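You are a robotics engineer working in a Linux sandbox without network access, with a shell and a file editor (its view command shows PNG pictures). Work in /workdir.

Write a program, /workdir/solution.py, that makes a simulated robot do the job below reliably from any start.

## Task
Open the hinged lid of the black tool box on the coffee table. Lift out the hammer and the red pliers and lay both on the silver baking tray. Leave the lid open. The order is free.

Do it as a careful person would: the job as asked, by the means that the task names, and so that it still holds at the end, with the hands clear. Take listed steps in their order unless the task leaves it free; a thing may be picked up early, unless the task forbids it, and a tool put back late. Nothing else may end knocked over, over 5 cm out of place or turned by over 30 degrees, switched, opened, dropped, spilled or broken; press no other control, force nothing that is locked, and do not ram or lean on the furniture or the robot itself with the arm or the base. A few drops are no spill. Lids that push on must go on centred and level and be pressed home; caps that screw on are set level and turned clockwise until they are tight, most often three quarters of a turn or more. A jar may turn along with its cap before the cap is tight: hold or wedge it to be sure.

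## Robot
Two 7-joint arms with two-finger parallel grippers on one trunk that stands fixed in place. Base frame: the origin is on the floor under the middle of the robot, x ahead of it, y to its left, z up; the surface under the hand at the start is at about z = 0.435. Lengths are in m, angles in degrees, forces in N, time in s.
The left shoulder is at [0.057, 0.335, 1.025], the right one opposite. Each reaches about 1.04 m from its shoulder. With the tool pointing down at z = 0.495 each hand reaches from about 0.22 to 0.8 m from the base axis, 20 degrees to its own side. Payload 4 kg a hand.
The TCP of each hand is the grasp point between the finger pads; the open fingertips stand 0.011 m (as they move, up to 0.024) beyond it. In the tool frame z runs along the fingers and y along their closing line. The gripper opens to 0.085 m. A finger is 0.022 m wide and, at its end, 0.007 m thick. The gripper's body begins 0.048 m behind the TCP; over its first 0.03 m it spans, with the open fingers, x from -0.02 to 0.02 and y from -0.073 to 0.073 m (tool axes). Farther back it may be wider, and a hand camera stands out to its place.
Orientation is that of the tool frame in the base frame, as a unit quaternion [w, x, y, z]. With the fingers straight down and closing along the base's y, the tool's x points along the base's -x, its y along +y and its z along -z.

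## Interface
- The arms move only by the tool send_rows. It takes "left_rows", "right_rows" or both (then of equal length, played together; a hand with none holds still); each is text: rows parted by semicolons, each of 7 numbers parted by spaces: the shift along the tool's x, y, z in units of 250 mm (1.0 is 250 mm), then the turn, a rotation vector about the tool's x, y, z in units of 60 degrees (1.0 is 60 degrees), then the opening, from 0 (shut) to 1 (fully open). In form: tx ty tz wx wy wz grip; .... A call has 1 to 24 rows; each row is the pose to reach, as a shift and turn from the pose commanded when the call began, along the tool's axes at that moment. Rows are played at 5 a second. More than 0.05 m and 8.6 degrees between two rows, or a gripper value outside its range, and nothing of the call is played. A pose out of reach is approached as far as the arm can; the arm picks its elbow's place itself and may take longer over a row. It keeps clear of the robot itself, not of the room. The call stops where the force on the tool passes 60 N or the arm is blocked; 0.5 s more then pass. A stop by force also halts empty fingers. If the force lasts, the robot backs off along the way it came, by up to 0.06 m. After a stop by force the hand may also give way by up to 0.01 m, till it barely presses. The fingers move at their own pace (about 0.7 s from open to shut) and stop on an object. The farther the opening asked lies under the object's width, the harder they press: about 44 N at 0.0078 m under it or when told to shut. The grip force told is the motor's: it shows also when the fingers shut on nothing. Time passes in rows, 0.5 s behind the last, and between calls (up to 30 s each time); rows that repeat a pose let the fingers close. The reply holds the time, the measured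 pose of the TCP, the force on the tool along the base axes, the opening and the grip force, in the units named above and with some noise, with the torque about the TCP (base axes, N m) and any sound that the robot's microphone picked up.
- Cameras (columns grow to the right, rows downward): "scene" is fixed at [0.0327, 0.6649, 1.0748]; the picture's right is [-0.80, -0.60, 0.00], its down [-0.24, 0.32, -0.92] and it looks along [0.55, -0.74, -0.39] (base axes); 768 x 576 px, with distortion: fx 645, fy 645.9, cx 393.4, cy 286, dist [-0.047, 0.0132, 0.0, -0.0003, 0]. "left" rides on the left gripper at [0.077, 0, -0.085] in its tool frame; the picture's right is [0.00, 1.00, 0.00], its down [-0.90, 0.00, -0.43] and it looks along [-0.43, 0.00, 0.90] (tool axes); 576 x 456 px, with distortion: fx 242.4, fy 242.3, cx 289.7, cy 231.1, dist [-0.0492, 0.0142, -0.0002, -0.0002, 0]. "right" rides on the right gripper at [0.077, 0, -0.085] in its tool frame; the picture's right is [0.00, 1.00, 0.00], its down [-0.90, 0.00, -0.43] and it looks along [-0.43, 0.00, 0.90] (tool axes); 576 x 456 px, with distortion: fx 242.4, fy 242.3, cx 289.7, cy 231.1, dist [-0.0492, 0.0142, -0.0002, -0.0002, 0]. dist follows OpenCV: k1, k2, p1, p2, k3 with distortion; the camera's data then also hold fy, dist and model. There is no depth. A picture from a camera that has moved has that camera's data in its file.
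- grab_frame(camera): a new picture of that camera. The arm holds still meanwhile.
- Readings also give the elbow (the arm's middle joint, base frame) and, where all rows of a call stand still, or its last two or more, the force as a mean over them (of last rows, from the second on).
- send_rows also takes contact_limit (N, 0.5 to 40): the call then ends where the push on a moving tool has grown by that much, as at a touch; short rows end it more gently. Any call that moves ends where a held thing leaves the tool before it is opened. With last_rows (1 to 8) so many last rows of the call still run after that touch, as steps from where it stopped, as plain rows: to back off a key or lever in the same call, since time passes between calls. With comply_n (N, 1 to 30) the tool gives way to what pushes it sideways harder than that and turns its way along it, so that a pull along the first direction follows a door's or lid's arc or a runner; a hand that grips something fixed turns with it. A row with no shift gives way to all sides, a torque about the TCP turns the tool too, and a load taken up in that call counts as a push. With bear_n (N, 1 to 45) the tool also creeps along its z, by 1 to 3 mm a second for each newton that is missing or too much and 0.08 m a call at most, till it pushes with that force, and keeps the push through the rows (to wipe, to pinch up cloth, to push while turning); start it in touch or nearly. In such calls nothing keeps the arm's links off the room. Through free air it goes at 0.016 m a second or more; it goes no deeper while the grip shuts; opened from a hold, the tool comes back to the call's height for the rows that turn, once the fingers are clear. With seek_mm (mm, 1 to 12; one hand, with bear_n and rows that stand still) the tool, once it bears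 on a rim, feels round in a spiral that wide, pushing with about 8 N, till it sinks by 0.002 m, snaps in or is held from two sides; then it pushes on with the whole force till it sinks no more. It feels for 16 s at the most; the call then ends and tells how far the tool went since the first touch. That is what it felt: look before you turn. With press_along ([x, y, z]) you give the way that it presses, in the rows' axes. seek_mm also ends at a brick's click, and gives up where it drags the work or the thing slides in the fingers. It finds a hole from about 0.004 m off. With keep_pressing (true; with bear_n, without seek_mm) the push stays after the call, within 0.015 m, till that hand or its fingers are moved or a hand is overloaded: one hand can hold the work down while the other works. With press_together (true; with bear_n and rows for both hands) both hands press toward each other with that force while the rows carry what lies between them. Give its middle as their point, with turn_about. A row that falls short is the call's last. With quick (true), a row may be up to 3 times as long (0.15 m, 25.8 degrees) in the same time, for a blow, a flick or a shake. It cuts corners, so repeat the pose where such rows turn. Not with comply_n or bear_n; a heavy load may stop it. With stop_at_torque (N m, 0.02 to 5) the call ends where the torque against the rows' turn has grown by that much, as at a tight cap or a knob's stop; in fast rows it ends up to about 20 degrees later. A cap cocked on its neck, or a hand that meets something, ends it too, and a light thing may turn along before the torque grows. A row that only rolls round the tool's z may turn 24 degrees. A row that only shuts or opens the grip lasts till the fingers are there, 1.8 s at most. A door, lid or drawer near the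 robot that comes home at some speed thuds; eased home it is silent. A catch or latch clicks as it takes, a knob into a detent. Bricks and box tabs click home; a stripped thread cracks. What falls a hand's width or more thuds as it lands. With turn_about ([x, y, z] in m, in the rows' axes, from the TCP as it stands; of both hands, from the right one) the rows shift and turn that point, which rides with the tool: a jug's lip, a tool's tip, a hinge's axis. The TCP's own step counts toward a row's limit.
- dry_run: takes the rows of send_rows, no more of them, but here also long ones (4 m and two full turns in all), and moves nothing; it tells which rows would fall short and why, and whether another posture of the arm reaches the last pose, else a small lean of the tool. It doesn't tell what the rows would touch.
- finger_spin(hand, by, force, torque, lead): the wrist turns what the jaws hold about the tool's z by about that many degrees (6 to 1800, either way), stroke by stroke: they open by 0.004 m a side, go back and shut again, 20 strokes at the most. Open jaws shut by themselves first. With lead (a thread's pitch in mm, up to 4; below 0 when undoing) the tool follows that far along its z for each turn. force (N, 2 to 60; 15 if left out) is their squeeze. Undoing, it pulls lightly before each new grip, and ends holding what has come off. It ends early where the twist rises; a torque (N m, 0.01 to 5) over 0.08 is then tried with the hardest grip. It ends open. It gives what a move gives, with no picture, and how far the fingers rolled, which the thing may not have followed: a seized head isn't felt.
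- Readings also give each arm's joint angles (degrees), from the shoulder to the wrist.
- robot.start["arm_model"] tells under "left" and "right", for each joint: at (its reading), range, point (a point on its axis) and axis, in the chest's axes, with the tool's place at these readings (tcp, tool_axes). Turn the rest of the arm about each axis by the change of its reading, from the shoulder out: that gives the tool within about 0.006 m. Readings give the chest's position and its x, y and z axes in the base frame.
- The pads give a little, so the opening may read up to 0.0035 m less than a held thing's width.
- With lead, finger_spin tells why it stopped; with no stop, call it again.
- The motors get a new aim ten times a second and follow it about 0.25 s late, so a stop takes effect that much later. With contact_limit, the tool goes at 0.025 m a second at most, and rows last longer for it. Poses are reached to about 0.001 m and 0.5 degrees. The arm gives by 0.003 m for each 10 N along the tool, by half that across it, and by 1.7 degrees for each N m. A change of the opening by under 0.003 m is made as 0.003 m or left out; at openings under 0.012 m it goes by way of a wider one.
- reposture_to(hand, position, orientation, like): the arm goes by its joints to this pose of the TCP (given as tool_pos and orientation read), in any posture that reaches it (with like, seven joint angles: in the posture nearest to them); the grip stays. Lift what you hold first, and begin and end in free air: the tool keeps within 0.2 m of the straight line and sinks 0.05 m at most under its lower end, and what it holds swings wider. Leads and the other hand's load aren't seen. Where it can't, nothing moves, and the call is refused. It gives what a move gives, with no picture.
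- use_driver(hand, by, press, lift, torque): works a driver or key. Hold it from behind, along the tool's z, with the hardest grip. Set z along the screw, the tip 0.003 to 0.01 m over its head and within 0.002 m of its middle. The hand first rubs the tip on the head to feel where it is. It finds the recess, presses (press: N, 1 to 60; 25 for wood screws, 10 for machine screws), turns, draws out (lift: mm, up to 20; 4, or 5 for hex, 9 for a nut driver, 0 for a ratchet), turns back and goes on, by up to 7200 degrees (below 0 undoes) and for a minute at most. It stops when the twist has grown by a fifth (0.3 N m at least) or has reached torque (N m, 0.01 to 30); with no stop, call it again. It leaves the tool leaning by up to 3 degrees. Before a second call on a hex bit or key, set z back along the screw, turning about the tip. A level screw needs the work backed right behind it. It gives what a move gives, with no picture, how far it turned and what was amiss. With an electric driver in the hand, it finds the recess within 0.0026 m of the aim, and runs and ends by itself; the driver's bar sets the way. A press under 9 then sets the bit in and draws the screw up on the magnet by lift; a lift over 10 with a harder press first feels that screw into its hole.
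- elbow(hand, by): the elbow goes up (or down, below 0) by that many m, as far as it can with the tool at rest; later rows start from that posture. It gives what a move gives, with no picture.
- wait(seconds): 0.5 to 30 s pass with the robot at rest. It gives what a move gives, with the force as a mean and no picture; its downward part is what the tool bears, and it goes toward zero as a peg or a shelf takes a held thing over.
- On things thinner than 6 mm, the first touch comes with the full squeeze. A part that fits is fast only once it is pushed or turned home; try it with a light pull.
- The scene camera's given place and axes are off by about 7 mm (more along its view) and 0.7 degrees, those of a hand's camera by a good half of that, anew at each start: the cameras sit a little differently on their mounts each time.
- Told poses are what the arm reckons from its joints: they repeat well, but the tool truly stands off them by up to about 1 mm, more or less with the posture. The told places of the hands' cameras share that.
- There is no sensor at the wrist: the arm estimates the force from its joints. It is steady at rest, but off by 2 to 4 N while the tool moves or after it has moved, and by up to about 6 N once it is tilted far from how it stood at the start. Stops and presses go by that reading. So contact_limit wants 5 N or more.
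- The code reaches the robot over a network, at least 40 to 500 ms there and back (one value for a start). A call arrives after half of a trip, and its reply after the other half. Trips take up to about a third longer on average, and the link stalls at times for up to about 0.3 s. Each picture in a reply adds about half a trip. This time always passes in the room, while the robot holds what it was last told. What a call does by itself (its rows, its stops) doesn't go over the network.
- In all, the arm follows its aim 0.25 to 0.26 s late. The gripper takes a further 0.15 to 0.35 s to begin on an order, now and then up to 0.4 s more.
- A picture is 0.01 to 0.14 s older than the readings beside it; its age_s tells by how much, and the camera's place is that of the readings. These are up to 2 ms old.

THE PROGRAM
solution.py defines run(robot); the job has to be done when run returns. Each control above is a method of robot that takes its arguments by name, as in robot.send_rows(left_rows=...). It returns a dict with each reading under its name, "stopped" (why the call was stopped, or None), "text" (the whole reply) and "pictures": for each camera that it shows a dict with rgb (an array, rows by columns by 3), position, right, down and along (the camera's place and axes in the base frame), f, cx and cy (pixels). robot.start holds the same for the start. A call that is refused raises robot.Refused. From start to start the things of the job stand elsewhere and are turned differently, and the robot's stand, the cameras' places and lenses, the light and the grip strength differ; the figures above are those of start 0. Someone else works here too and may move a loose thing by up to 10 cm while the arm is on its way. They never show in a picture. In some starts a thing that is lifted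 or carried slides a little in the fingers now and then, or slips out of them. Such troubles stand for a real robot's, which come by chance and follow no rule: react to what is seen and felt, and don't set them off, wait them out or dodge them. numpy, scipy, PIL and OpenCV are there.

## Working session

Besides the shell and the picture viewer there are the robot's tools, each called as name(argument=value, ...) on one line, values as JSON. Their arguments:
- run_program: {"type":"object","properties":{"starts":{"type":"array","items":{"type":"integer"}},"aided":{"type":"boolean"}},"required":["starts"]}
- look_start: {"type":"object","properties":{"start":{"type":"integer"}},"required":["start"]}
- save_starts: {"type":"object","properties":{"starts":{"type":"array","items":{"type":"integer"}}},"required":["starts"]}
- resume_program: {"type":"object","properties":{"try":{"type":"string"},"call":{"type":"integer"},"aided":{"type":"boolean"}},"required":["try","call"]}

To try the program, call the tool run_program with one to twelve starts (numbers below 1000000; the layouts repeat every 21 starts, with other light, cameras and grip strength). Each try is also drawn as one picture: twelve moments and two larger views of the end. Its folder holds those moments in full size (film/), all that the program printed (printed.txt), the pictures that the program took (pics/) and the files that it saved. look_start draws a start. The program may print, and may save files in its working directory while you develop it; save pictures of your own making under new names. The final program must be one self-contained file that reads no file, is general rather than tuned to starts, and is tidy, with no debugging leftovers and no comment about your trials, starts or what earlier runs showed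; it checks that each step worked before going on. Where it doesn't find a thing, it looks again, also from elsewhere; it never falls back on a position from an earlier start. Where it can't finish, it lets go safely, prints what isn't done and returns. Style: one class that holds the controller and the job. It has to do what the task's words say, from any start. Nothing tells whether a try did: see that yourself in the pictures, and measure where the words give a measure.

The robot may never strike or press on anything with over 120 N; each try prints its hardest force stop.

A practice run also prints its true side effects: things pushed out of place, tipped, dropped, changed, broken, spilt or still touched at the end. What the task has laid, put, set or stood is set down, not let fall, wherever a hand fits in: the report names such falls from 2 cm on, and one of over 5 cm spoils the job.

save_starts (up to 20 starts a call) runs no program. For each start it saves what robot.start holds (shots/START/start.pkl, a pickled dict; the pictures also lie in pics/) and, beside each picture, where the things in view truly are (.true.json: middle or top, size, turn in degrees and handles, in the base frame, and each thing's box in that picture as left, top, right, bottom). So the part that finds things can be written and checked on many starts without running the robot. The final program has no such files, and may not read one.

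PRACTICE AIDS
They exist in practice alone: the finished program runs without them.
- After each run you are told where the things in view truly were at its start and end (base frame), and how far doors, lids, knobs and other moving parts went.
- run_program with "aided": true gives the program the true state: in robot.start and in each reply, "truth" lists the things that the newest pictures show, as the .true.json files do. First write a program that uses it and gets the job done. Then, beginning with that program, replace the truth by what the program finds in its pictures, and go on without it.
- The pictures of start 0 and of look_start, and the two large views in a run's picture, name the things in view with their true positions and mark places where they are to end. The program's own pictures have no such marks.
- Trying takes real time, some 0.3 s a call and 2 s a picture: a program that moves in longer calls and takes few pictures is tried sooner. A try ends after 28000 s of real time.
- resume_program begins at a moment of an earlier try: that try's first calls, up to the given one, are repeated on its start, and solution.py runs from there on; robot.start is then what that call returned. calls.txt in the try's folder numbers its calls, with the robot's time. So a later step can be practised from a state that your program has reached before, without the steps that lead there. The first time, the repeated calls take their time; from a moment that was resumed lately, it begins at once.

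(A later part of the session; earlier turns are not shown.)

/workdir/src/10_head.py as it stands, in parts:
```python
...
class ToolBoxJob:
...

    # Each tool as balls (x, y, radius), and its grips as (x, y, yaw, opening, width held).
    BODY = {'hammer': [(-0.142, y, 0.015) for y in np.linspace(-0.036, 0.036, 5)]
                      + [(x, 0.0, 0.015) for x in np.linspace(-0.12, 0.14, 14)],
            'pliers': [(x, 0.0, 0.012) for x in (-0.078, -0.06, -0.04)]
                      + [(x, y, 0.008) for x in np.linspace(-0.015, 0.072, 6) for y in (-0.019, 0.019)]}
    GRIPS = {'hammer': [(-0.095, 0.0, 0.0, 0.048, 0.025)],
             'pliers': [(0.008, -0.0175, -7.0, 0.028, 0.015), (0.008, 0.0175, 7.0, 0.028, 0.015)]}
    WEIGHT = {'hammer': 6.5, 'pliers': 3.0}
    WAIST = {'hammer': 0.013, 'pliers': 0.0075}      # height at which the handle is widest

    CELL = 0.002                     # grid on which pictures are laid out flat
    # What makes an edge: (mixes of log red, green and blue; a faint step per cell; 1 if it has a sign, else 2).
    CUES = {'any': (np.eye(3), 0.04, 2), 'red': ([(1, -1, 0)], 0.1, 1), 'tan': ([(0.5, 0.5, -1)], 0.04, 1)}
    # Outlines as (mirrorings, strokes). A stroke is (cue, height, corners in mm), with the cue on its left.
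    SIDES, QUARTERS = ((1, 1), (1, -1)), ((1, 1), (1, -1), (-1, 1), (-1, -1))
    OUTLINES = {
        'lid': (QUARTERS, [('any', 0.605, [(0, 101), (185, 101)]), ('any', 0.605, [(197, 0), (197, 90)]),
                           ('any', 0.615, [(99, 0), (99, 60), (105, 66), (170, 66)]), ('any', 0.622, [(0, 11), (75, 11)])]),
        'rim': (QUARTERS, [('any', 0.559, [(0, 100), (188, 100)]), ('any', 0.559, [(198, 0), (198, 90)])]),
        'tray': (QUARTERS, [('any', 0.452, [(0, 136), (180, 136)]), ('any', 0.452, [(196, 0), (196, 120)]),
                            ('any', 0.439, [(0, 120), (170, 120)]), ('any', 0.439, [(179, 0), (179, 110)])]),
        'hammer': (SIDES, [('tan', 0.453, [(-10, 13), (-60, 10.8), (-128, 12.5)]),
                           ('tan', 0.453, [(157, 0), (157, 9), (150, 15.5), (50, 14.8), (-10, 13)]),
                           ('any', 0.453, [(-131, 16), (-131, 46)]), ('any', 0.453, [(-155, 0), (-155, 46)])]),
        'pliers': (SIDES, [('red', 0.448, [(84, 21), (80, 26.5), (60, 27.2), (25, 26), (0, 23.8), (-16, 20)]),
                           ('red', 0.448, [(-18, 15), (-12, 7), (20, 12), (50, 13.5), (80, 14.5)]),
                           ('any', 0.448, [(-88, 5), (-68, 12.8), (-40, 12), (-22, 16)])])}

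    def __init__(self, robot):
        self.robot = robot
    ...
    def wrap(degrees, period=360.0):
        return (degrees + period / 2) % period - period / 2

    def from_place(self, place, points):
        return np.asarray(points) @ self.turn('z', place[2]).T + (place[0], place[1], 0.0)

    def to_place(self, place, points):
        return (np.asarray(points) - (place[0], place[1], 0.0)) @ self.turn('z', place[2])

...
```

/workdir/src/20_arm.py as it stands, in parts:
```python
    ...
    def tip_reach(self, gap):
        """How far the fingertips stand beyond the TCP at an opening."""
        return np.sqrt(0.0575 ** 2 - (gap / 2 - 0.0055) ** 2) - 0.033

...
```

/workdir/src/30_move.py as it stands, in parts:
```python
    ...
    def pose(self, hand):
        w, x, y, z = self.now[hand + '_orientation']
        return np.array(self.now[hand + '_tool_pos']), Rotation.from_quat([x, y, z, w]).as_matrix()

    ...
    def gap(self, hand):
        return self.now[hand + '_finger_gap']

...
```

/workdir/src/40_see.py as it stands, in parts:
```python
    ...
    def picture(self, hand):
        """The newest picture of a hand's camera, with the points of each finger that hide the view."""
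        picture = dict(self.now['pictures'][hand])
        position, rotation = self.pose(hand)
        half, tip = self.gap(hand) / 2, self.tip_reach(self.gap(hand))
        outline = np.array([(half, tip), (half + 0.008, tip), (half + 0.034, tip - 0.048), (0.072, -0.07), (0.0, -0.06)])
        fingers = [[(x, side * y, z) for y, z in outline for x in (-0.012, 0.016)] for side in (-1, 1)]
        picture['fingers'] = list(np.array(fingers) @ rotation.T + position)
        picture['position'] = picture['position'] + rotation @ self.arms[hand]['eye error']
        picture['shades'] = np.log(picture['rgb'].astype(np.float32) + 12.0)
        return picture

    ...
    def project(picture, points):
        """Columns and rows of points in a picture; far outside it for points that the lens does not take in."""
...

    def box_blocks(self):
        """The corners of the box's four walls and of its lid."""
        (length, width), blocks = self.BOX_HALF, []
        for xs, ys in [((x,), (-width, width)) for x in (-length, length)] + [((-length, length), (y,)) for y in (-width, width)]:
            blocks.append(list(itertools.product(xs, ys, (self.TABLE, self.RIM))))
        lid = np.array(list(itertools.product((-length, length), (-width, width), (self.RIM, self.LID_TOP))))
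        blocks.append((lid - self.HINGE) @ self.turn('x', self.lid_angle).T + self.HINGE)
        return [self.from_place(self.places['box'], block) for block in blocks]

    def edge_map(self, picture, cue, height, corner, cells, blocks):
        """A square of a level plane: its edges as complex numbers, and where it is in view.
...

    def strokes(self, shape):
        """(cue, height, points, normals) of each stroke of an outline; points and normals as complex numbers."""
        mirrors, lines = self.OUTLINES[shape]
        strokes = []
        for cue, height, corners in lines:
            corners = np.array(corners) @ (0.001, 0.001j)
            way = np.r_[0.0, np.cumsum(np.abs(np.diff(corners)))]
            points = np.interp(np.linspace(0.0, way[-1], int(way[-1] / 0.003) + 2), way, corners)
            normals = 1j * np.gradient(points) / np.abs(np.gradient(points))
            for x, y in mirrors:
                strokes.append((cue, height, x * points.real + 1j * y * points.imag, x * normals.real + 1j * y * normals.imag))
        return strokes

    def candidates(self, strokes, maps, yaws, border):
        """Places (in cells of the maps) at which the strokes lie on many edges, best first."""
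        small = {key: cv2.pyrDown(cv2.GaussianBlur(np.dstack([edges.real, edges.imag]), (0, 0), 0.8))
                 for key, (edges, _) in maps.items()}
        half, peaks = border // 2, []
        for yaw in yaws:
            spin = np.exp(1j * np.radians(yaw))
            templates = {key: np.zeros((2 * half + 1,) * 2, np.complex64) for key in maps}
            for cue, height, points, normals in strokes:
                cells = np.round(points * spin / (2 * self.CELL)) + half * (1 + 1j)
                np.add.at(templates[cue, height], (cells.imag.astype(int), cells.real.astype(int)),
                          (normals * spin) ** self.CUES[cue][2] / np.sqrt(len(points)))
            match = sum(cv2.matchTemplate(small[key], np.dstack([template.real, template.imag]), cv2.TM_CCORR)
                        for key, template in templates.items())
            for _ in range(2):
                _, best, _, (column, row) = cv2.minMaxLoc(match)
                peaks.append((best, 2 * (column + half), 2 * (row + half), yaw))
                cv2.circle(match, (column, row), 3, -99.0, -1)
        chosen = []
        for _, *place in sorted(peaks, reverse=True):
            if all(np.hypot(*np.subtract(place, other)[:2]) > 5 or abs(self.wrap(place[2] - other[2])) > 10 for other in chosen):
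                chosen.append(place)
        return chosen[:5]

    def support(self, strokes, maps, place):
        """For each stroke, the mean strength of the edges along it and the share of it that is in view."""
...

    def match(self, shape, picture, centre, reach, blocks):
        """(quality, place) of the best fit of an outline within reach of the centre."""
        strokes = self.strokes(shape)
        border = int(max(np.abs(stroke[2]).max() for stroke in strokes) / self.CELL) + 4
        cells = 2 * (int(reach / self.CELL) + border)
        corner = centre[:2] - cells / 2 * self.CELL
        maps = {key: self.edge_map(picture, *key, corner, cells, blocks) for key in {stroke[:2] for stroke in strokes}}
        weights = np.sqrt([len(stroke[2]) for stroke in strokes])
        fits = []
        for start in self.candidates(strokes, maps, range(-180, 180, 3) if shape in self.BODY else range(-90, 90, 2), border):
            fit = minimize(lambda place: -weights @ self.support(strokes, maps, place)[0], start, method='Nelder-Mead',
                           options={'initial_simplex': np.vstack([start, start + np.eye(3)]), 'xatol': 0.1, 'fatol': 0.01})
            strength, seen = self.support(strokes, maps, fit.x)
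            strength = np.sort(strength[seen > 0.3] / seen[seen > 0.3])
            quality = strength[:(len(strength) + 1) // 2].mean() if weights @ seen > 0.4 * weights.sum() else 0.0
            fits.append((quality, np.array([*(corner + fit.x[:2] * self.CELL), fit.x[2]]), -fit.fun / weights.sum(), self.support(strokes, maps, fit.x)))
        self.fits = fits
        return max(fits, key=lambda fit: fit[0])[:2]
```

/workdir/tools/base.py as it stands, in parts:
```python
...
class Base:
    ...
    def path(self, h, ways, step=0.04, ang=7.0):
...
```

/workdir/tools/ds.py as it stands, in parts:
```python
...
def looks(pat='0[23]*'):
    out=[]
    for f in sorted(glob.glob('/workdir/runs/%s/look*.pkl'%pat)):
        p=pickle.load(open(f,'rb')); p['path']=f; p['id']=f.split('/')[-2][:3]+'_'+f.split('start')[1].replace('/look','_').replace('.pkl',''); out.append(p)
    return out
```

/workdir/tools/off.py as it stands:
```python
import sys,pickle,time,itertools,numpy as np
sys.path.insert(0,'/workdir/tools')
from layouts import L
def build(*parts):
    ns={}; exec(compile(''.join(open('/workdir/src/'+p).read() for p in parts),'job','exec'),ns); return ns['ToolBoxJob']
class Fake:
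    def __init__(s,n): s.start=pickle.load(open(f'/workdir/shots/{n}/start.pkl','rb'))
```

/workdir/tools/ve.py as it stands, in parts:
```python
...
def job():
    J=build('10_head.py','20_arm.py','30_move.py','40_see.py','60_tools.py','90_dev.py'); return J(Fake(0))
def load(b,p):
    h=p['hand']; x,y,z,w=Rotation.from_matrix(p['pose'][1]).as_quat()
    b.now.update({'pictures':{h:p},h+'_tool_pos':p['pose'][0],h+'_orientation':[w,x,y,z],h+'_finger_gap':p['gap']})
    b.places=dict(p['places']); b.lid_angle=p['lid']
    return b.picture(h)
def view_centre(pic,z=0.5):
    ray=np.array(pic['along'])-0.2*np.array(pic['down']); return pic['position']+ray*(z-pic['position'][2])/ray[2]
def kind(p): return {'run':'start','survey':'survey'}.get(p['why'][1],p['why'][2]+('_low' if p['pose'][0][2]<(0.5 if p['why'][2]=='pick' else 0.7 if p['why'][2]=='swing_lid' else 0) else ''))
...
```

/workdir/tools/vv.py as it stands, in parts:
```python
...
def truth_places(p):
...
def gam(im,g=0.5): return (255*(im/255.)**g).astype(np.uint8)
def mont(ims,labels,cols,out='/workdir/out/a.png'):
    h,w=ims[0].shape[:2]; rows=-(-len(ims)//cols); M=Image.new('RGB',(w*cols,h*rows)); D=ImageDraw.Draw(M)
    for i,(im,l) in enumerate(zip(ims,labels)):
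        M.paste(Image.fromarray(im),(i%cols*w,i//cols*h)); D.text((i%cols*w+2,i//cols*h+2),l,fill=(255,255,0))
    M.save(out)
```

View /workdir/out/a.png

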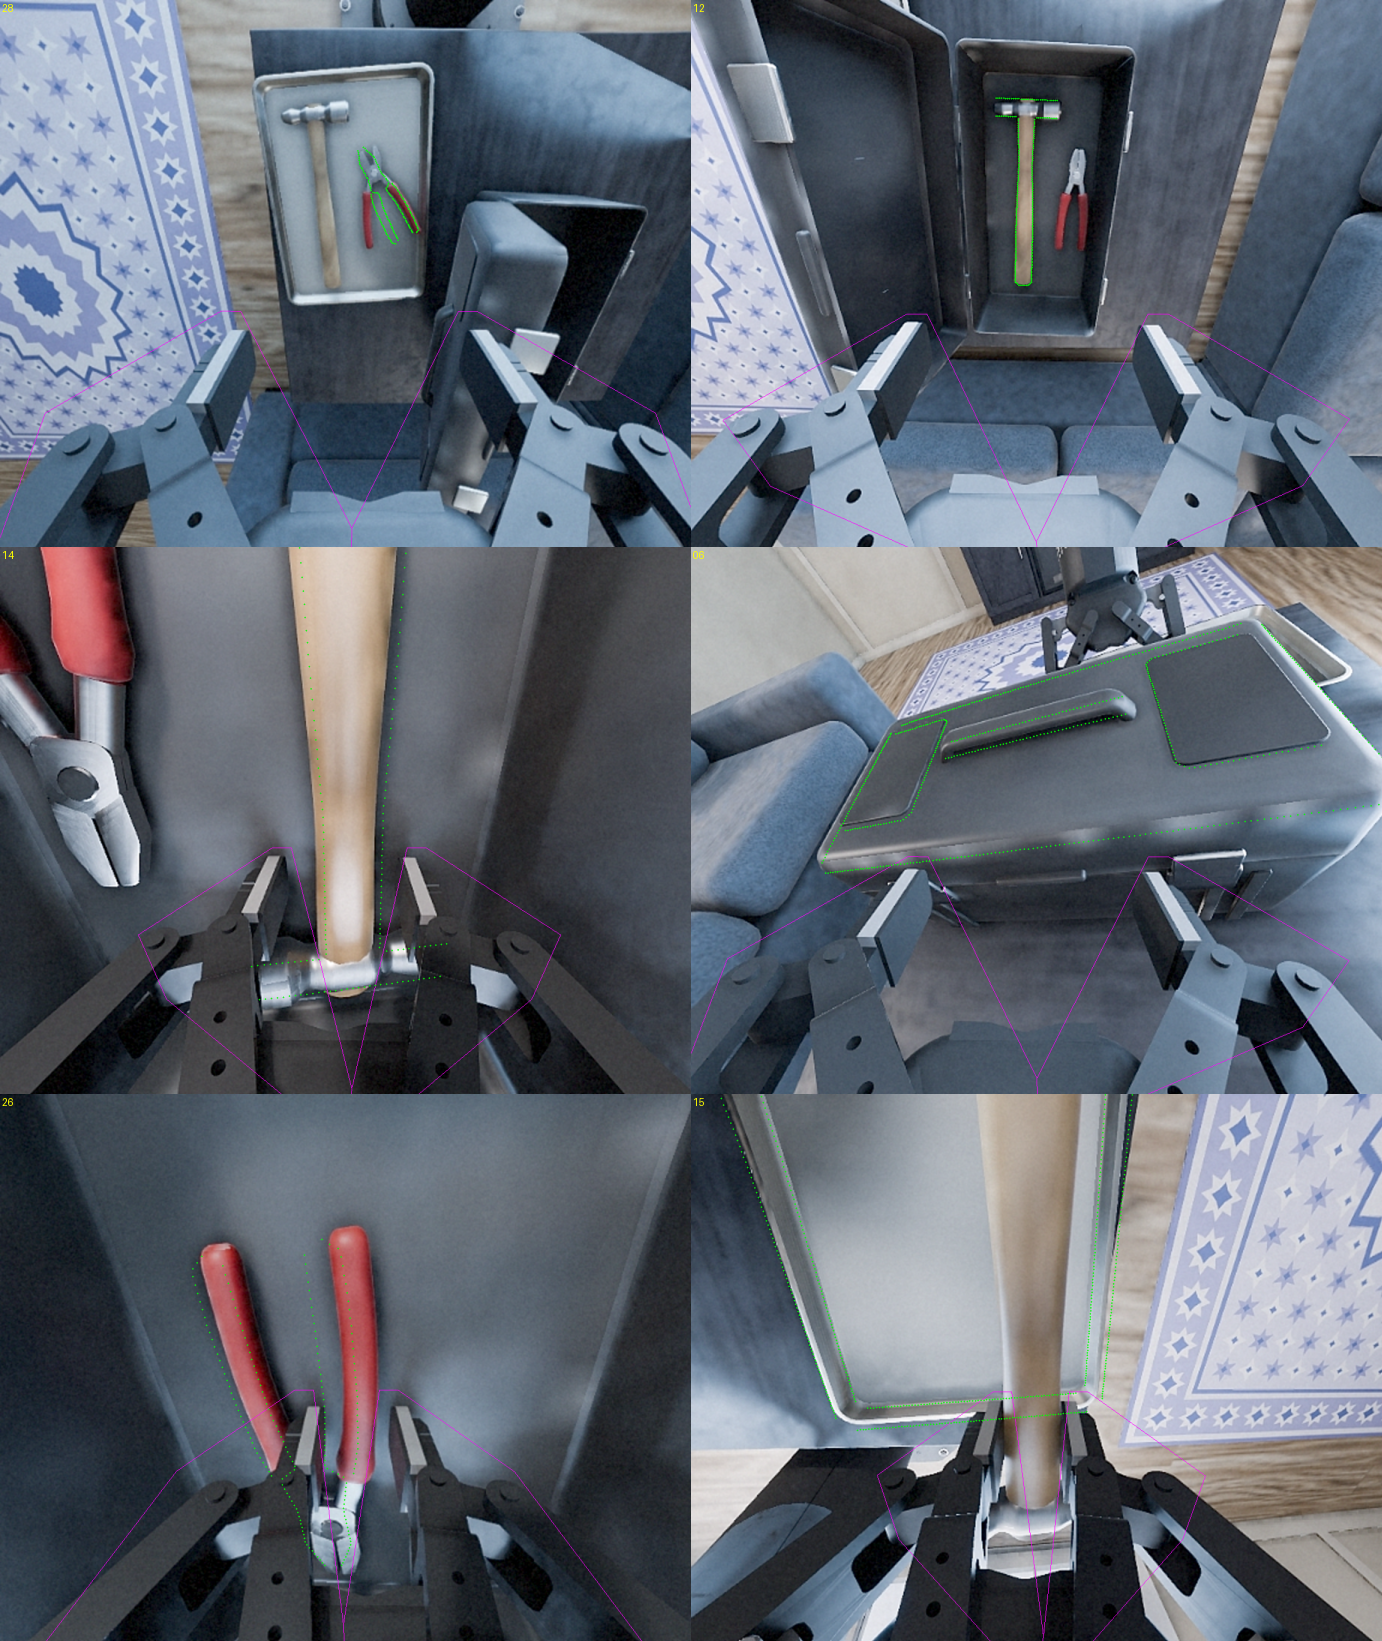

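```bash
cd /workdir/tools && cat > v7.py <<'EOF'
from ve import *
from scipy.ndimage import map_coordinates
b=job()
ims=[];lab=[]
for n in range(0,12):
    S=Fake(n).start
    for h in ('left','right'):
        p=dict(S['pictures'][h]); b.now=dict(S); P,R=b.pose(h)
        y,z=np.meshgrid(np.arange(-0.062,0.062,0.0003),np.arange(0.02,-0.04,-0.0003))
        pts=np.dstack([np.full_like(y,0.011),y,z])@R.T+P
        c,r=b.project(p,pts); im=cv2.remap(gam(p['rgb'],0.7),c,r,cv2.INTER_LINEAR)
        for yy in (-0.0495,-0.0425,0.0425,0.0495): im[::4,int((yy+0.062)/0.0003)]=(0,255,0)
        for zz in (0.011,-0.026): im[int((0.02-zz)/0.0003),::4]=(0,255,0)
        ims.append(im); lab.append('%d %s'%(n,h))
mont(ims,lab,4)
EOF
python3 v7.py
```

```text
(no output)
```

View /workdir/out/a.png

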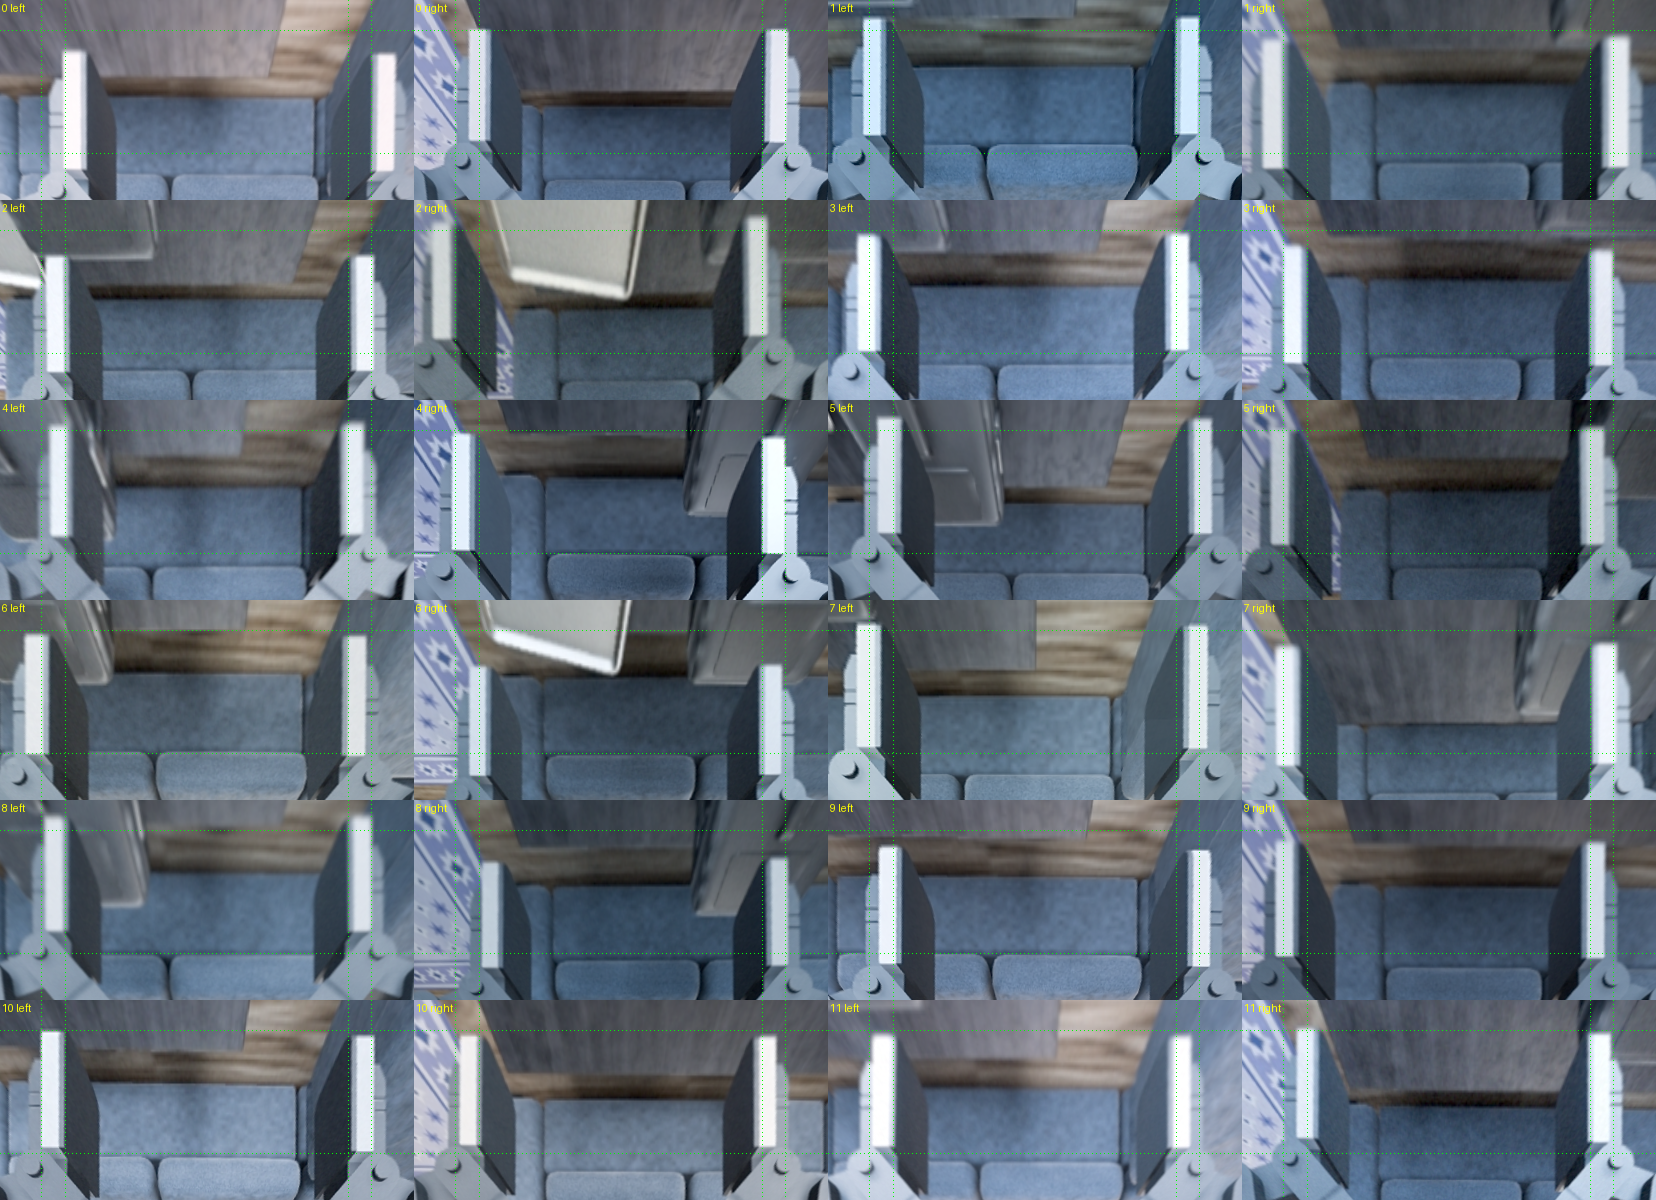

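```bash
cd /workdir && python3 - <<'EOF'
s=open('src/40_see.py').read()
s=s.replace("(0.072, -0.07), (0.0, -0.06)])","(0.072, -0.07), (min(half, 0.02), -0.06)])").replace("for x in (-0.012, 0.016)]","for x in (-0.011, 0.013)]")
s=s.replace("""    def box_blocks(self):""",'''    def calibrate(self, hand):
        """Find how far the hand's camera sits off its told place, from the bright sides of the open fingers."""
        picture, (position, rotation) = self.picture(hand), self.pose(hand)
        half, tip = self.gap(hand) / 2, self.tip_reach(self.gap(hand))
        bounds = [((half + across, tip - back), (out, 0)) for across, out in ((0.0005, -1), (0.007, 1))
                  for back in np.linspace(0.006, 0.033, 6)]
        bounds += [((half + across, tip - back), (0, out)) for back, out in ((0.002, 1), (0.037, -1)) for across in (0.002, 0.005)]
        points, outward = (np.array([(x, side * bound[part][0], bound[part][1]) for bound in bounds for side in (-1, 1)])
                           for part, x in ((0, 0.011), (1, 0.0)))
        errors = np.array(list(itertools.product(np.arange(-12, 13) * 0.001, repeat=3)))
        inner, outer = (cv2.remap(picture['shades'].mean(axis=2),
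                                  *self.project(picture, (points + by * outward - errors[:, None]) @ rotation.T + position),
                                  cv2.INTER_LINEAR) for by in (-0.001, 0.001))
        contrast = np.tanh((inner - outer) / 0.4).mean(axis=1)
        self.contrast = contrast.max()
        if contrast.max() > 0.3:
            self.arms[hand]['eye error'] += errors[contrast > contrast.max() - 0.02].mean(axis=0)

    def box_blocks(self):''')
a=s.index("    def strokes"); b=s.index("    def candidates")
s=s[:a]+'''    def strokes(self, shape, spread):
        """(cue, height, points, normals) of each stroke of an outline; points and normals as complex numbers."""
        mirrors, lines = self.OUTLINES[shape]
        strokes = []
        for cue, height, corners in lines:
            corners = self.opened(np.array(corners) @ (0.001, 0.001j), spread)
            way = np.r_[0.0, np.cumsum(np.abs(np.diff(corners)))]
            points = np.interp(np.linspace(0.0, way[-1], int(way[-1] / 0.003) + 2), way, corners)
            normals = 1j * np.gradient(points) / np.abs(np.gradient(points))
            for x, y in mirrors:
                strokes.append((cue, height, x * points.real + 1j * y * points.imag, x * normals.real + 1j * y * normals.imag))
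        return strokes

    def opened(self, points, spread):
        """Points of the pliers, as complex numbers, with each half turned about the rivet by the spread."""
        arms = points - self.RIVET
        return self.RIVET + arms * np.exp(1j * np.radians(spread) * np.sign(arms.real * arms.imag + 1e-9))

'''+s[b:]
a=s.index("    def match")
s=s[:a]+'''    def match(self, strokes, picture, centre, reach, yaws, blocks):
        """(quality, place) of the best fit of an outline within reach of the centre."""
        border = 2 * int(max(np.abs(stroke[2]).max() for stroke in strokes) / (2 * self.CELL) + 2)
        steps = 2 * round(reach / (2 * self.CELL))
        corner = centre[:2] - (steps + border) * self.CELL
        maps = {key: self.edge_map(picture, *key, corner, 2 * (steps + border) + 1, blocks)
                for key in {stroke[:2] for stroke in strokes}}
        weights = np.sqrt([len(stroke[2]) for stroke in strokes])
        weights /= weights.sum()
        fits = []
        for start in self.candidates(strokes, maps, yaws, border):
            def misfit(place):
                return 1e-3 * np.square(place - start).sum() - weights @ self.support(strokes, maps, place)[0]

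            place = minimize(misfit, start, method='Nelder-Mead',
                             options={'initial_simplex': np.vstack([start, start + np.eye(3)]), 'xatol': 0.1}).x
            strength, seen = self.support(strokes, maps, place)
            quality = weights @ strength / max(weights @ seen, 0.4)
            fits.append((quality, np.array([*(corner + place[:2] * self.CELL), place[2]]), weights @ strength, np.array([strength, seen])))
        self.fits = fits
        return max(fits, key=lambda fit: fit[2])[:2]
'''
open('src/40_see.py','w').write(s)
s=open('src/10_head.py').read()
s=s.replace("[(-10, 13), (-60, 10.8), (-128, 12.5)]","[(-10, 13), (-60, 10.8), (-128, 12.5)]), ('tan', 0.453, [(-131, 10), (-131, 0)]")
s=s.replace("""    WEIGHT =""","""    RIVET = -0.05                    # where the halves of the pliers are joined
    WEIGHT =""")
open('src/10_head.py','w').write(s)
EOF
cd tools && python3 - <<'EOF'
from ve import *
E=[]
for n in range(40):
    b=job(); b.__init__(Fake(n))
    for h in b.HANDS:
        t=time.time(); b.calibrate(h); E.append(np.r_[b.arms[h]['eye error']*1000,b.contrast])
        if n<7: print(n,h,E[-1],round(time.time()-t,2))
E=np.array(E); print(E.mean(0),E.std(0),E.min(0),E.max(0))
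EOF
```

```text
0 left [ 0.    -7.     4.5    0.848] 0.11
0 right [ 2.5   -2.    -6.5    0.911] 0.09
1 left [-1.     1.5   -5.     0.939] 0.09
1 right [-6.5    1.     9.5    0.892] 0.09
2 left [ 0.667 -1.     4.667  0.92 ] 0.09
2 right [-1.     6.5   -4.     0.895] 0.08
3 left [ 0.     4.    -1.5    0.894] 0.09
3 right [0.    0.    3.    0.905] 0.08
4 left [ 4.    0.   -9.5   0.89] 0.09
4 right [ 0.     1.    -1.     0.902] 0.09
5 left [-1.    -3.    -5.     0.933] 0.09
5 right [-1.     4.    -1.5    0.881] 0.09
6 left [-2.     3.5    2.     0.913] 0.09
6 right [ 4.    -1.     3.     0.921] 0.1
[-0.015  0.231  0.413  0.9  ] [2.893 2.732 4.846 0.043] [ -7.    -11.    -12.      0.725] [ 7.     7.    12.     0.965]
```

```bash
cd /workdir && sed -i 's/errors = np.array(list(itertools.product(np.arange(-12, 13) \* 0.001, repeat=3)))/errors = np.array(list(itertools.product(range(-13, 14), range(-13, 14), range(-20, 21)))) * 0.001/' src/40_see.py && python3 - <<'EOF'
s=open('/workdir/src/40_see.py').read()
print(27*27*41)
EOF
cd tools && cat > ve2.py <<'EOF'
from ve import *
import multiprocessing as mp,sys,os
def calibrated(L):
    b=job()
    for h in b.HANDS:
        p=next(p for p in L if p['hand']==h and p['gap']>0.08); load(b,p); b.calibrate(h)
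    return b
def one(b,p,shape,rng=None,spread=0.0):
    pic=load(b,p); name={'lid':'box','rim':'box'}.get(shape,shape); T=truth_places(p)
    if 'pliers' in T: T['pliers'][:2]=b.from_place(T['pliers'],(0,0.0025,0))[:2]
    if 'box' in T: b.places['box']=T['box']; b.lid_angle=105. if T.get('lid',105)>60 else 0.
    blocks=pic['fingers']+(b.box_blocks() if name!='box' and 'box' in b.places else [])
    tr=T.get(name)
    if shape=='lid' and T.get('lid',105)>60 or shape=='rim' and T.get('lid',105)<60: tr=None
    if name in b.BODY and tr is not None and T[name+'_z'][1]>0.49: tr=None
    t=time.time(); st=b.strokes(shape,spread); off=None
    if p['why'][1]=='stayed':
        if tr is None: return None
        c=tr.copy()
        if rng is not None:
            off=np.r_[rng.uniform(0.025,0.09)*np.array([np.cos(a:=rng.uniform(0,7)),np.sin(a)]),rng.choice([0,1])*rng.uniform(-30,30)]; c=c+off
        q,pl=b.match(st,pic,c,0.012,c[2]+np.arange(-4,5,2),blocks)
    else: q,pl=b.match(st,pic,view_centre(pic),0.35,range(-180,180,3) if name in b.BODY else range(-90,90,2),blocks)
    t=time.time()-t
    def err(pl): return None if tr is None else np.r_[b.to_place(tr,(*pl[:2],0))[:2]*1000,b.wrap(pl[2]-tr[2],360 if name in b.BODY else 180)]
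    return dict(id=p['id'],kind=kind(p),hand=p['hand'],shape=shape,q=q,place=pl,err=err(pl),t=t,fits=[(f[0],err(f[1]),f[2],f[3],f[1]) for f in b.fits],pose=p['pose'],truth=tr,off=off)
def run(a):
    d,shapes,kinds=a
    L=looks(os.path.basename(d)); out=[]; rng=np.random.default_rng(1)
    if len({p['hand'] for p in L if p['gap']>0.08})<2: return []
    b=calibrated(L); last={}
    for p in L:
        k=kind(p)
        if kinds=='close' and p['why'][1]!='stayed' or kinds=='far' and p['why'][1]=='stayed': continue
        for n in p['asked']:
            if k=='free_catch' or k=='carry' and n=='box': continue
            for shape in {'box':('lid','rim')}.get(n,(n,)):
                if shape not in shapes: continue
                if k=='survey':
                    key=(shape,p['hand'],str(np.round(p['pose'][0],2)),str(np.round(truth_places(p).get(n,0),2)),truth_places(p).get('lid',0)>60)
                    if key in last: continue
                    last[key]=1
                out.append(one(b,p,shape))
                if p['why'][1]=='stayed': out+=[one(b,p,shape,rng) for _ in range(3)]
    return [r for r in out if r]
if __name__=='__main__':
    shapes=sys.argv[1].split(','); kinds=sys.argv[2]
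    D=sorted(glob.glob('/workdir/runs/028_*')+glob.glob('/workdir/runs/030_*'))
    with mp.Pool(2) as P: R=sum(P.map(run,[(d,shapes,kinds) for d in D],1),[])
    for s in shapes: pickle.dump([r for r in R if r['shape']==s],open('/workdir/out/res_%s_%s.pkl'%(s,kinds),'wb'))
EOF
cat > ve3.py <<'EOF'
import pickle,sys,numpy as np
np.set_printoptions(precision=2,suppress=True,linewidth=220)
def good(e): return e is not None and np.hypot(*e[:2])<15 and abs(e[2])<6
for s in sys.argv[1].split(','):
  R=pickle.load(open('/workdir/out/res_%s_%s.pkl'%(s,sys.argv[2]),'rb'))
  for k in sorted({(r['kind'],r['hand'] if r['kind']=='touch_wall' else '') for r in R}):
    S=[r for r in R if r['kind']==k[0] and k[1] in('',r['hand']) and r['off'] is None]; P=[r for r in S if r['truth'] is not None]; G=[r for r in P if good(r['err'])]
    print('==',s,k,'n',len(S),'present',len(P),'good',len(G),'t %.1f'%np.mean([r['t'] for r in S]))
    if G:
        E=np.array([r['err'] for r in G]); print('   err mean',E.mean(0),'sd',E.std(0),'max',np.abs(E).max(0)); G.sort(key=lambda r:r['q'])
        print('   q true',np.percentile([r['q'] for r in G],[0,5,20,50,100]),[r['id'] for r in G[:3]])
        M=sorted((r['fits'][np.argmax([f[2] for f in r['fits']])][2]-max([f[2] for f in r['fits'] if not good(f[1])],default=0),r['id']) for r in G); print('   margin',[(round(float(m),2),i) for m,i in M[:4]])
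    for r in [r for r in P if not good(r['err'])][:8]: print('   BAD',r['id'],'%.2f'%r['q'],r['err'],[round(float(f[0]),2) for f in r['fits'] if good(f[1])])
    F=sorted([(r['q'],r['id']) for r in S if r['truth'] is None],reverse=True)
    if F: print('   absent',[(round(float(q),2),i) for q,i in F[:6]])
    F=sorted([(r['q'],r['id'],r['off'],r['err']) for r in R if r['kind']==k[0] and k[1] in('',r['hand']) and r['off'] is not None and not good(r['err'])],key=lambda f:-f[0])
    if F: print('   moved',len(F),np.percentile([f[0] for f in F],[50,80,90,95,100]),[(round(float(q),2),i,e.round().tolist()) for q,i,o,e in F[:4]])
EOF
export OMP_NUM_THREADS=1 OPENBLAS_NUM_THREADS=1; time python3 ve2.py lid,rim,tray,hammer,pliers close && python3 ve3.py lid,tray,hammer,pliers close
```

```text
29889
== lid ('swing_lid', '') n 24 present 24 good 24 t 0.1
   err mean [6.47 1.39 0.22] sd [3.79 1.28 0.87] max [12.97  3.64  2.68]
   q true [0.26 0.27 0.28 0.31 0.36] ['028_123_09', '028_118_09', '028_119_09']
   margin [(0.05, '030_131_09'), (0.07, '030_145_09'), (0.11, '030_136_09'), (0.12, '030_127_09')]
   moved 55 [0.15 0.19 0.22 0.23 0.24] [(0.24, '030_141_09', [18.0, 2.0, -0.0]), (0.24, '028_109_09', [17.0, 4.0, -0.0]), (0.23, '030_131_09', [19.0, 1.0, -1.0]), (0.23, '028_119_09', [22.0, 3.0, -1.0])]
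== lid ('swing_lid_low', '') n 24 present 24 good 24 t 0.1
   err mean [ 3.18 -0.4   0.66] sd [1.1  1.35 0.61] max [5.58 4.69 1.94]
   q true [0.16 0.17 0.18 0.21 0.25] ['030_145_10', '028_118_10', '028_119_10']
   margin [(0.01, '028_118_10'), (0.03, '028_120_10'), (0.04, '030_129_10'), (0.04, '030_142_10')]
   moved 72 [0.07 0.09 0.1  0.13 0.19] [(0.19, '030_137_10', [102.0, 7.0, -1.0]), (0.16, '028_126_10', [98.0, 8.0, 3.0]), (0.16, '028_114_10', [101.0, 9.0, 2.0]), (0.13, '030_129_10', [102.0, 9.0, 1.0])]
== lid ('touch_wall', 'left') n 24 present 24 good 23 t 0.1
   err mean [ 2.36 -9.65 -0.66] sd [1.73 3.64 0.94] max [ 4.99 13.72  2.82]
   q true [0.25 0.27 0.28 0.3  0.32] ['028_111_06', '030_137_06', '028_120_06']
   margin [(0.25, '028_111_06'), (0.27, '030_137_06'), (0.27, '030_139_06'), (0.27, '028_120_06')]
   BAD 028_112_06 0.26 [  3.51 -14.89  -2.9 ] [0.16]
   moved 72 [0.13 0.17 0.17 0.18 0.19] [(0.19, '028_125_06', [-1.0, 49.0, 3.0]), (0.19, '028_126_06', [2.0, 47.0, 1.0]), (0.18, '028_114_06', [3.0, 22.0, 1.0]), (0.18, '028_106_06', [2.0, 50.0, -3.0])]
== lid ('touch_wall', 'right') n 24 present 24 good 24 t 0.1
   err mean [ 1.67  0.37 -0.34] sd [1.76 5.52 1.48] max [ 4.44 12.3   4.14]
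   q true [0.24 0.25 0.27 0.29 0.35] ['028_112_05', '030_138_05', '028_109_05']
   margin [(0.2, '028_112_05'), (0.21, '028_109_05'), (0.21, '030_138_05'), (0.22, '030_131_05')]
   moved 72 [0.09 0.13 0.15 0.17 0.21] [(0.21, '030_137_05', [-33.0, 1.0, -0.0]), (0.19, '028_107_05', [-29.0, 5.0, -0.0]), (0.18, '030_127_05', [-58.0, 4.0, 0.0]), (0.17, '028_120_05', [-33.0, 4.0, -0.0])]
== tray ('carry', '') n 57 present 57 good 56 t 0.1
   err mean [ 1.48 -0.37 -0.41] sd [4.82 2.16 0.65] max [14.87  5.02  2.01]
   q true [0.16 0.22 0.25 0.27 0.34] ['028_120_27', '030_145_15', '028_120_26']
   margin [(0.01, '028_114_15'), (0.01, '028_120_27'), (0.02, '028_125_15'), (0.02, '028_123_15')]
   BAD 030_136_15 0.28 [-17.5   -0.06   0.28] [0.25]
   moved 171 [0.1  0.18 0.23 0.26 0.31] [(0.31, '030_136_24', [-40.0, -30.0, 0.0]), (0.3, '030_127_24', [-42.0, -2.0, -2.0]), (0.29, '030_136_24', [-38.0, -2.0, -1.0]), (0.29, '030_129_15', [-24.0, -1.0, -0.0])]
== hammer ('pick', '') n 40 present 40 good 40 t 0.1
   err mean [ 1.35 -0.43 -0.11] sd [2.65 1.37 0.38] max [9.26 2.98 0.83]
   q true [0.57 0.59 0.61 0.63 0.74] ['028_119_13', '030_143_19', '028_119_17']
   margin [(0.07, '028_126_13'), (0.14, '028_118_37'), (0.15, '028_118_29'), (0.16, '028_118_25')]
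   moved 120 [0.19 0.26 0.27 0.52 0.72] [(0.72, '028_120_22', [-32.0, 1.0, -1.0]), (0.66, '030_143_16', [-23.0, -3.0, 1.0]), (0.65, '028_120_40', [-30.0, -2.0, -0.0]), (0.64, '028_118_17', [-29.0, -1.0, 0.0])]
== hammer ('pick_low', '') n 40 present 40 good 40 t 0.1
   err mean [-8.23 -0.48 -0.11] sd [4.04 0.74 0.42] max [14.27  1.76  1.23]
   q true [0.49 0.55 0.6  0.61 0.72] ['028_125_14', '030_143_20', '030_136_14']
   margin [(0.12, '030_143_24'), (0.12, '028_119_14'), (0.14, '030_143_20'), (0.16, '028_109_14')]
   moved 119 [0.25 0.49 0.53 0.58 0.73] [(0.73, '028_118_26', [-49.0, -1.0, -0.0]), (0.72, '028_120_37', [-39.0, 1.0, -1.0]), (0.64, '030_143_24', [-43.0, -1.0, 1.0]), (0.63, '030_143_24', [-42.0, -1.0, -0.0])]
== pliers ('pick', '') n 56 present 56 good 55 t 0.0
   err mean [ 1.52 -1.32 -0.59] sd [1.65 1.6  0.6 ] max [5.29 4.31 2.17]
   q true [0.68 0.71 0.73 0.75 0.81] ['028_111_22', '028_119_29', '028_112_25']
   margin [(0.63, '028_109_21'), (0.65, '030_145_18'), (0.65, '030_141_32'), (0.66, '028_111_18')]
   BAD 028_125_25 0.50 [-2.64 -6.22 -6.1 ] [0.48, 0.49]
   moved 165 [0.29 0.37 0.41 0.49 0.63] [(0.63, '030_141_32', [14.0, -4.0, 1.0]), (0.59, '028_120_45', [0.0, 34.0, 6.0]), (0.52, '028_119_25', [-24.0, -6.0, 4.0]), (0.52, '028_109_25', [-21.0, -5.0, 1.0])]
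== pliers ('pick_low', '') n 56 present 56 good 54 t 0.0
   err mean [ 1.9  -1.99 -0.52] sd [2.05 1.1  0.84] max [11.27  3.95  2.49]
   q true [0.43 0.56 0.6  0.64 0.74] ['030_139_23', '030_138_23', '030_139_19']
   margin [(0.27, '030_139_23'), (0.35, '028_106_23'), (0.36, '030_138_23'), (0.39, '030_139_19')]
   BAD 028_125_23 0.51 [-0.23 -6.02 -6.2 ] [0.38]
   BAD 028_125_26 0.49 [-4.44 -6.78 -6.73] [0.44, 0.34]
   moved 166 [0.27 0.39 0.45 0.49 0.56] [(0.56, '028_120_53', [17.0, -6.0, 2.0]), (0.53, '030_141_22', [4.0, 38.0, 2.0]), (0.51, '028_114_23', [5.0, 34.0, 2.0]), (0.51, '030_141_29', [1.0, -32.0, -7.0])]
real	1m7.305s
user	2m9.248s
sys	0m2.214s
```

```bash
cd /workdir/tools; export OMP_NUM_THREADS=1 OPENBLAS_NUM_THREADS=1; time python3 ve2.py lid,rim,tray,hammer,pliers far && python3 ve3.py lid,rim,tray,hammer,pliers far
```

```text
== lid ('start', '') n 24 present 24 good 20 t 1.5
   err mean [-2.21 -0.47  0.13] sd [2.63 4.37 1.3 ] max [7.08 7.65 2.44]
   q true [0.24 0.24 0.26 0.29 0.34] ['030_134_01', '030_141_01', '030_131_01']
   margin [(0.01, '030_141_01'), (0.02, '028_114_01'), (0.03, '030_134_01'), (0.04, '028_119_01')]
   BAD 028_118_01 0.19 [-69.65 306.63   0.02] [0.25, 0.23]
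   BAD 028_125_01 0.23 [155.53 315.16   0.  ] [0.29]
   BAD 028_126_01 0.20 [216.02 207.21  -0.85] [0.28, 0.26]
   BAD 030_136_01 0.26 [ 22.5  197.48   0.01] [0.26]
== lid ('survey', '') n 84 present 48 good 48 t 1.5
   err mean [ 1.72 -2.69 -0.38] sd [2.71 1.64 0.3 ] max [8.38 6.18 1.  ]
   q true [0.27 0.3  0.32 0.34 0.39] ['028_107_08', '028_112_08', '030_136_08']
   margin [(0.07, '028_107_08'), (0.08, '030_129_04'), (0.1, '028_125_08'), (0.1, '030_127_04')]
   absent [(0.24, '030_137_11'), (0.22, '028_112_11'), (0.21, '030_131_12'), (0.21, '028_125_11'), (0.21, '030_142_11'), (0.2, '030_136_11')]
== rim ('start', '') n 24 present 0 good 0 t 0.6
   absent [(0.45, '028_118_01'), (0.44, '028_125_01'), (0.43, '028_120_01'), (0.42, '030_134_01'), (0.42, '028_123_01'), (0.42, '028_107_01')]
== rim ('survey', '') n 84 present 36 good 33 t 0.6
   err mean [-0.44 -0.63  0.01] sd [3.36 2.01 0.31] max [7.22 4.5  0.68]
   q true [0.27 0.3  0.33 0.36 0.44] ['028_111_17', '028_111_11', '030_131_12']
   margin [(0.02, '030_136_21'), (0.04, '028_118_16'), (0.04, '030_131_12'), (0.05, '028_111_11')]
   BAD 028_118_11 0.43 [-45.81 195.38   0.69] [0.33]
   BAD 028_125_11 0.42 [-38.19 196.03   0.22] [0.37]
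   BAD 030_139_11 0.36 [-43.86 192.43  -0.57] [0.28]
   absent [(0.46, '028_106_08'), (0.45, '028_109_08'), (0.43, '028_109_04'), (0.39, '028_125_08'), (0.39, '028_125_04'), (0.37, '030_142_08')]
== tray ('start', '') n 24 present 24 good 0 t 1.1
   BAD 028_106_01 0.17 [267.52 743.42   2.  ] []
   BAD 028_107_01 0.17 [-256.46  508.44    9.  ] []
   BAD 028_109_01 0.23 [209.67 467.96 -13.  ] []
   BAD 028_111_01 0.20 [-131.79  500.78   13.47] []
   BAD 028_112_01 0.25 [-392.21  394.99   72.67] []
   BAD 028_114_01 0.20 [244.24 407.56  88.37] []
   BAD 028_118_01 0.18 [-175.54  531.17    3.  ] []
   BAD 028_119_01 0.25 [ 65.38 504.26  -4.01] []
== tray ('survey', '') n 50 present 50 good 50 t 1.1
   err mean [ 0.06 -0.18 -0.2 ] sd [2.18 2.05 0.33] max [5.6  4.11 1.12]
   q true [0.28 0.28 0.3  0.31 0.36] ['028_123_16', '028_120_43', '028_106_16']
   margin [(0.03, '030_136_16'), (0.03, '030_136_03'), (0.04, '028_112_16'), (0.06, '030_127_16')]
== hammer ('survey', '') n 97 present 79 good 63 t 1.2
   err mean [ 0.33 -0.64 -0.09] sd [2.87 1.97 0.41] max [12.93  4.66  0.91]
   q true [0.56 0.58 0.62 0.64 0.69] ['028_112_28', '028_111_12', '030_129_16']
   margin [(0.02, '028_111_12'), (0.02, '028_118_32'), (0.02, '030_129_28'), (0.02, '028_119_16')]
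   BAD 028_109_17 0.54 [315.44 638.95 166.58] []
   BAD 028_109_20 0.38 [293.71 648.36 169.02] []
   BAD 028_111_17 0.48 [139.43 382.83 100.23] []
   BAD 028_111_21 0.49 [140.14 381.8   99.71] []
   BAD 028_112_17 0.40 [ 199.59 -555.96  161.6 ] []
   BAD 028_119_24 0.35 [ -49.7   699.63 -168.9 ] []
   BAD 028_120_44 0.44 [269.58 642.99 170.59] []
   BAD 028_123_17 0.41 [ 382.1   243.56 -106.91] []
   absent [(0.58, '028_106_17'), (0.53, '030_127_17'), (0.46, '028_106_16'), (0.44, '028_120_54'), (0.4, '030_129_17'), (0.4, '028_126_17')]
== pliers ('survey', '') n 108 present 103 good 85 t 0.9
   err mean [ 0.55 -2.33 -0.65] sd [2.59 2.23 0.99] max [7.66 6.65 4.53]
   q true [0.43 0.61 0.7  0.73 0.77] ['028_125_28', '030_143_34', '028_125_24']
   margin [(0.02, '028_125_28'), (0.05, '028_114_16'), (0.06, '028_107_16'), (0.07, '030_143_34')]
   BAD 028_109_16 0.21 [ 217.06 -356.    -82.29] []
   BAD 028_111_16 0.24 [  33.23 -498.98  179.25] []
   BAD 028_111_25 0.35 [ -1.06 -11.16 -15.29] [0.32]
   BAD 028_112_16 0.20 [-146.99 -543.83  103.5 ] []
   BAD 028_112_28 0.34 [ -2.39 -13.98 -19.49] [0.32]
   BAD 028_120_43 0.42 [  70.43    0.25 -175.64] [0.34]
   BAD 028_120_58 0.37 [ -2.31 -19.4  -23.34] [0.33]
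   BAD 028_123_16 0.18 [ 297.61 -384.59  102.91] []
   absent [(0.22, '028_126_16'), (0.19, '030_129_16'), (0.17, '028_119_23'), (0.17, '030_137_16'), (0.16, '030_139_16')]
real	4m30.624s
user	8m49.443s
sys	0m5.112s
```

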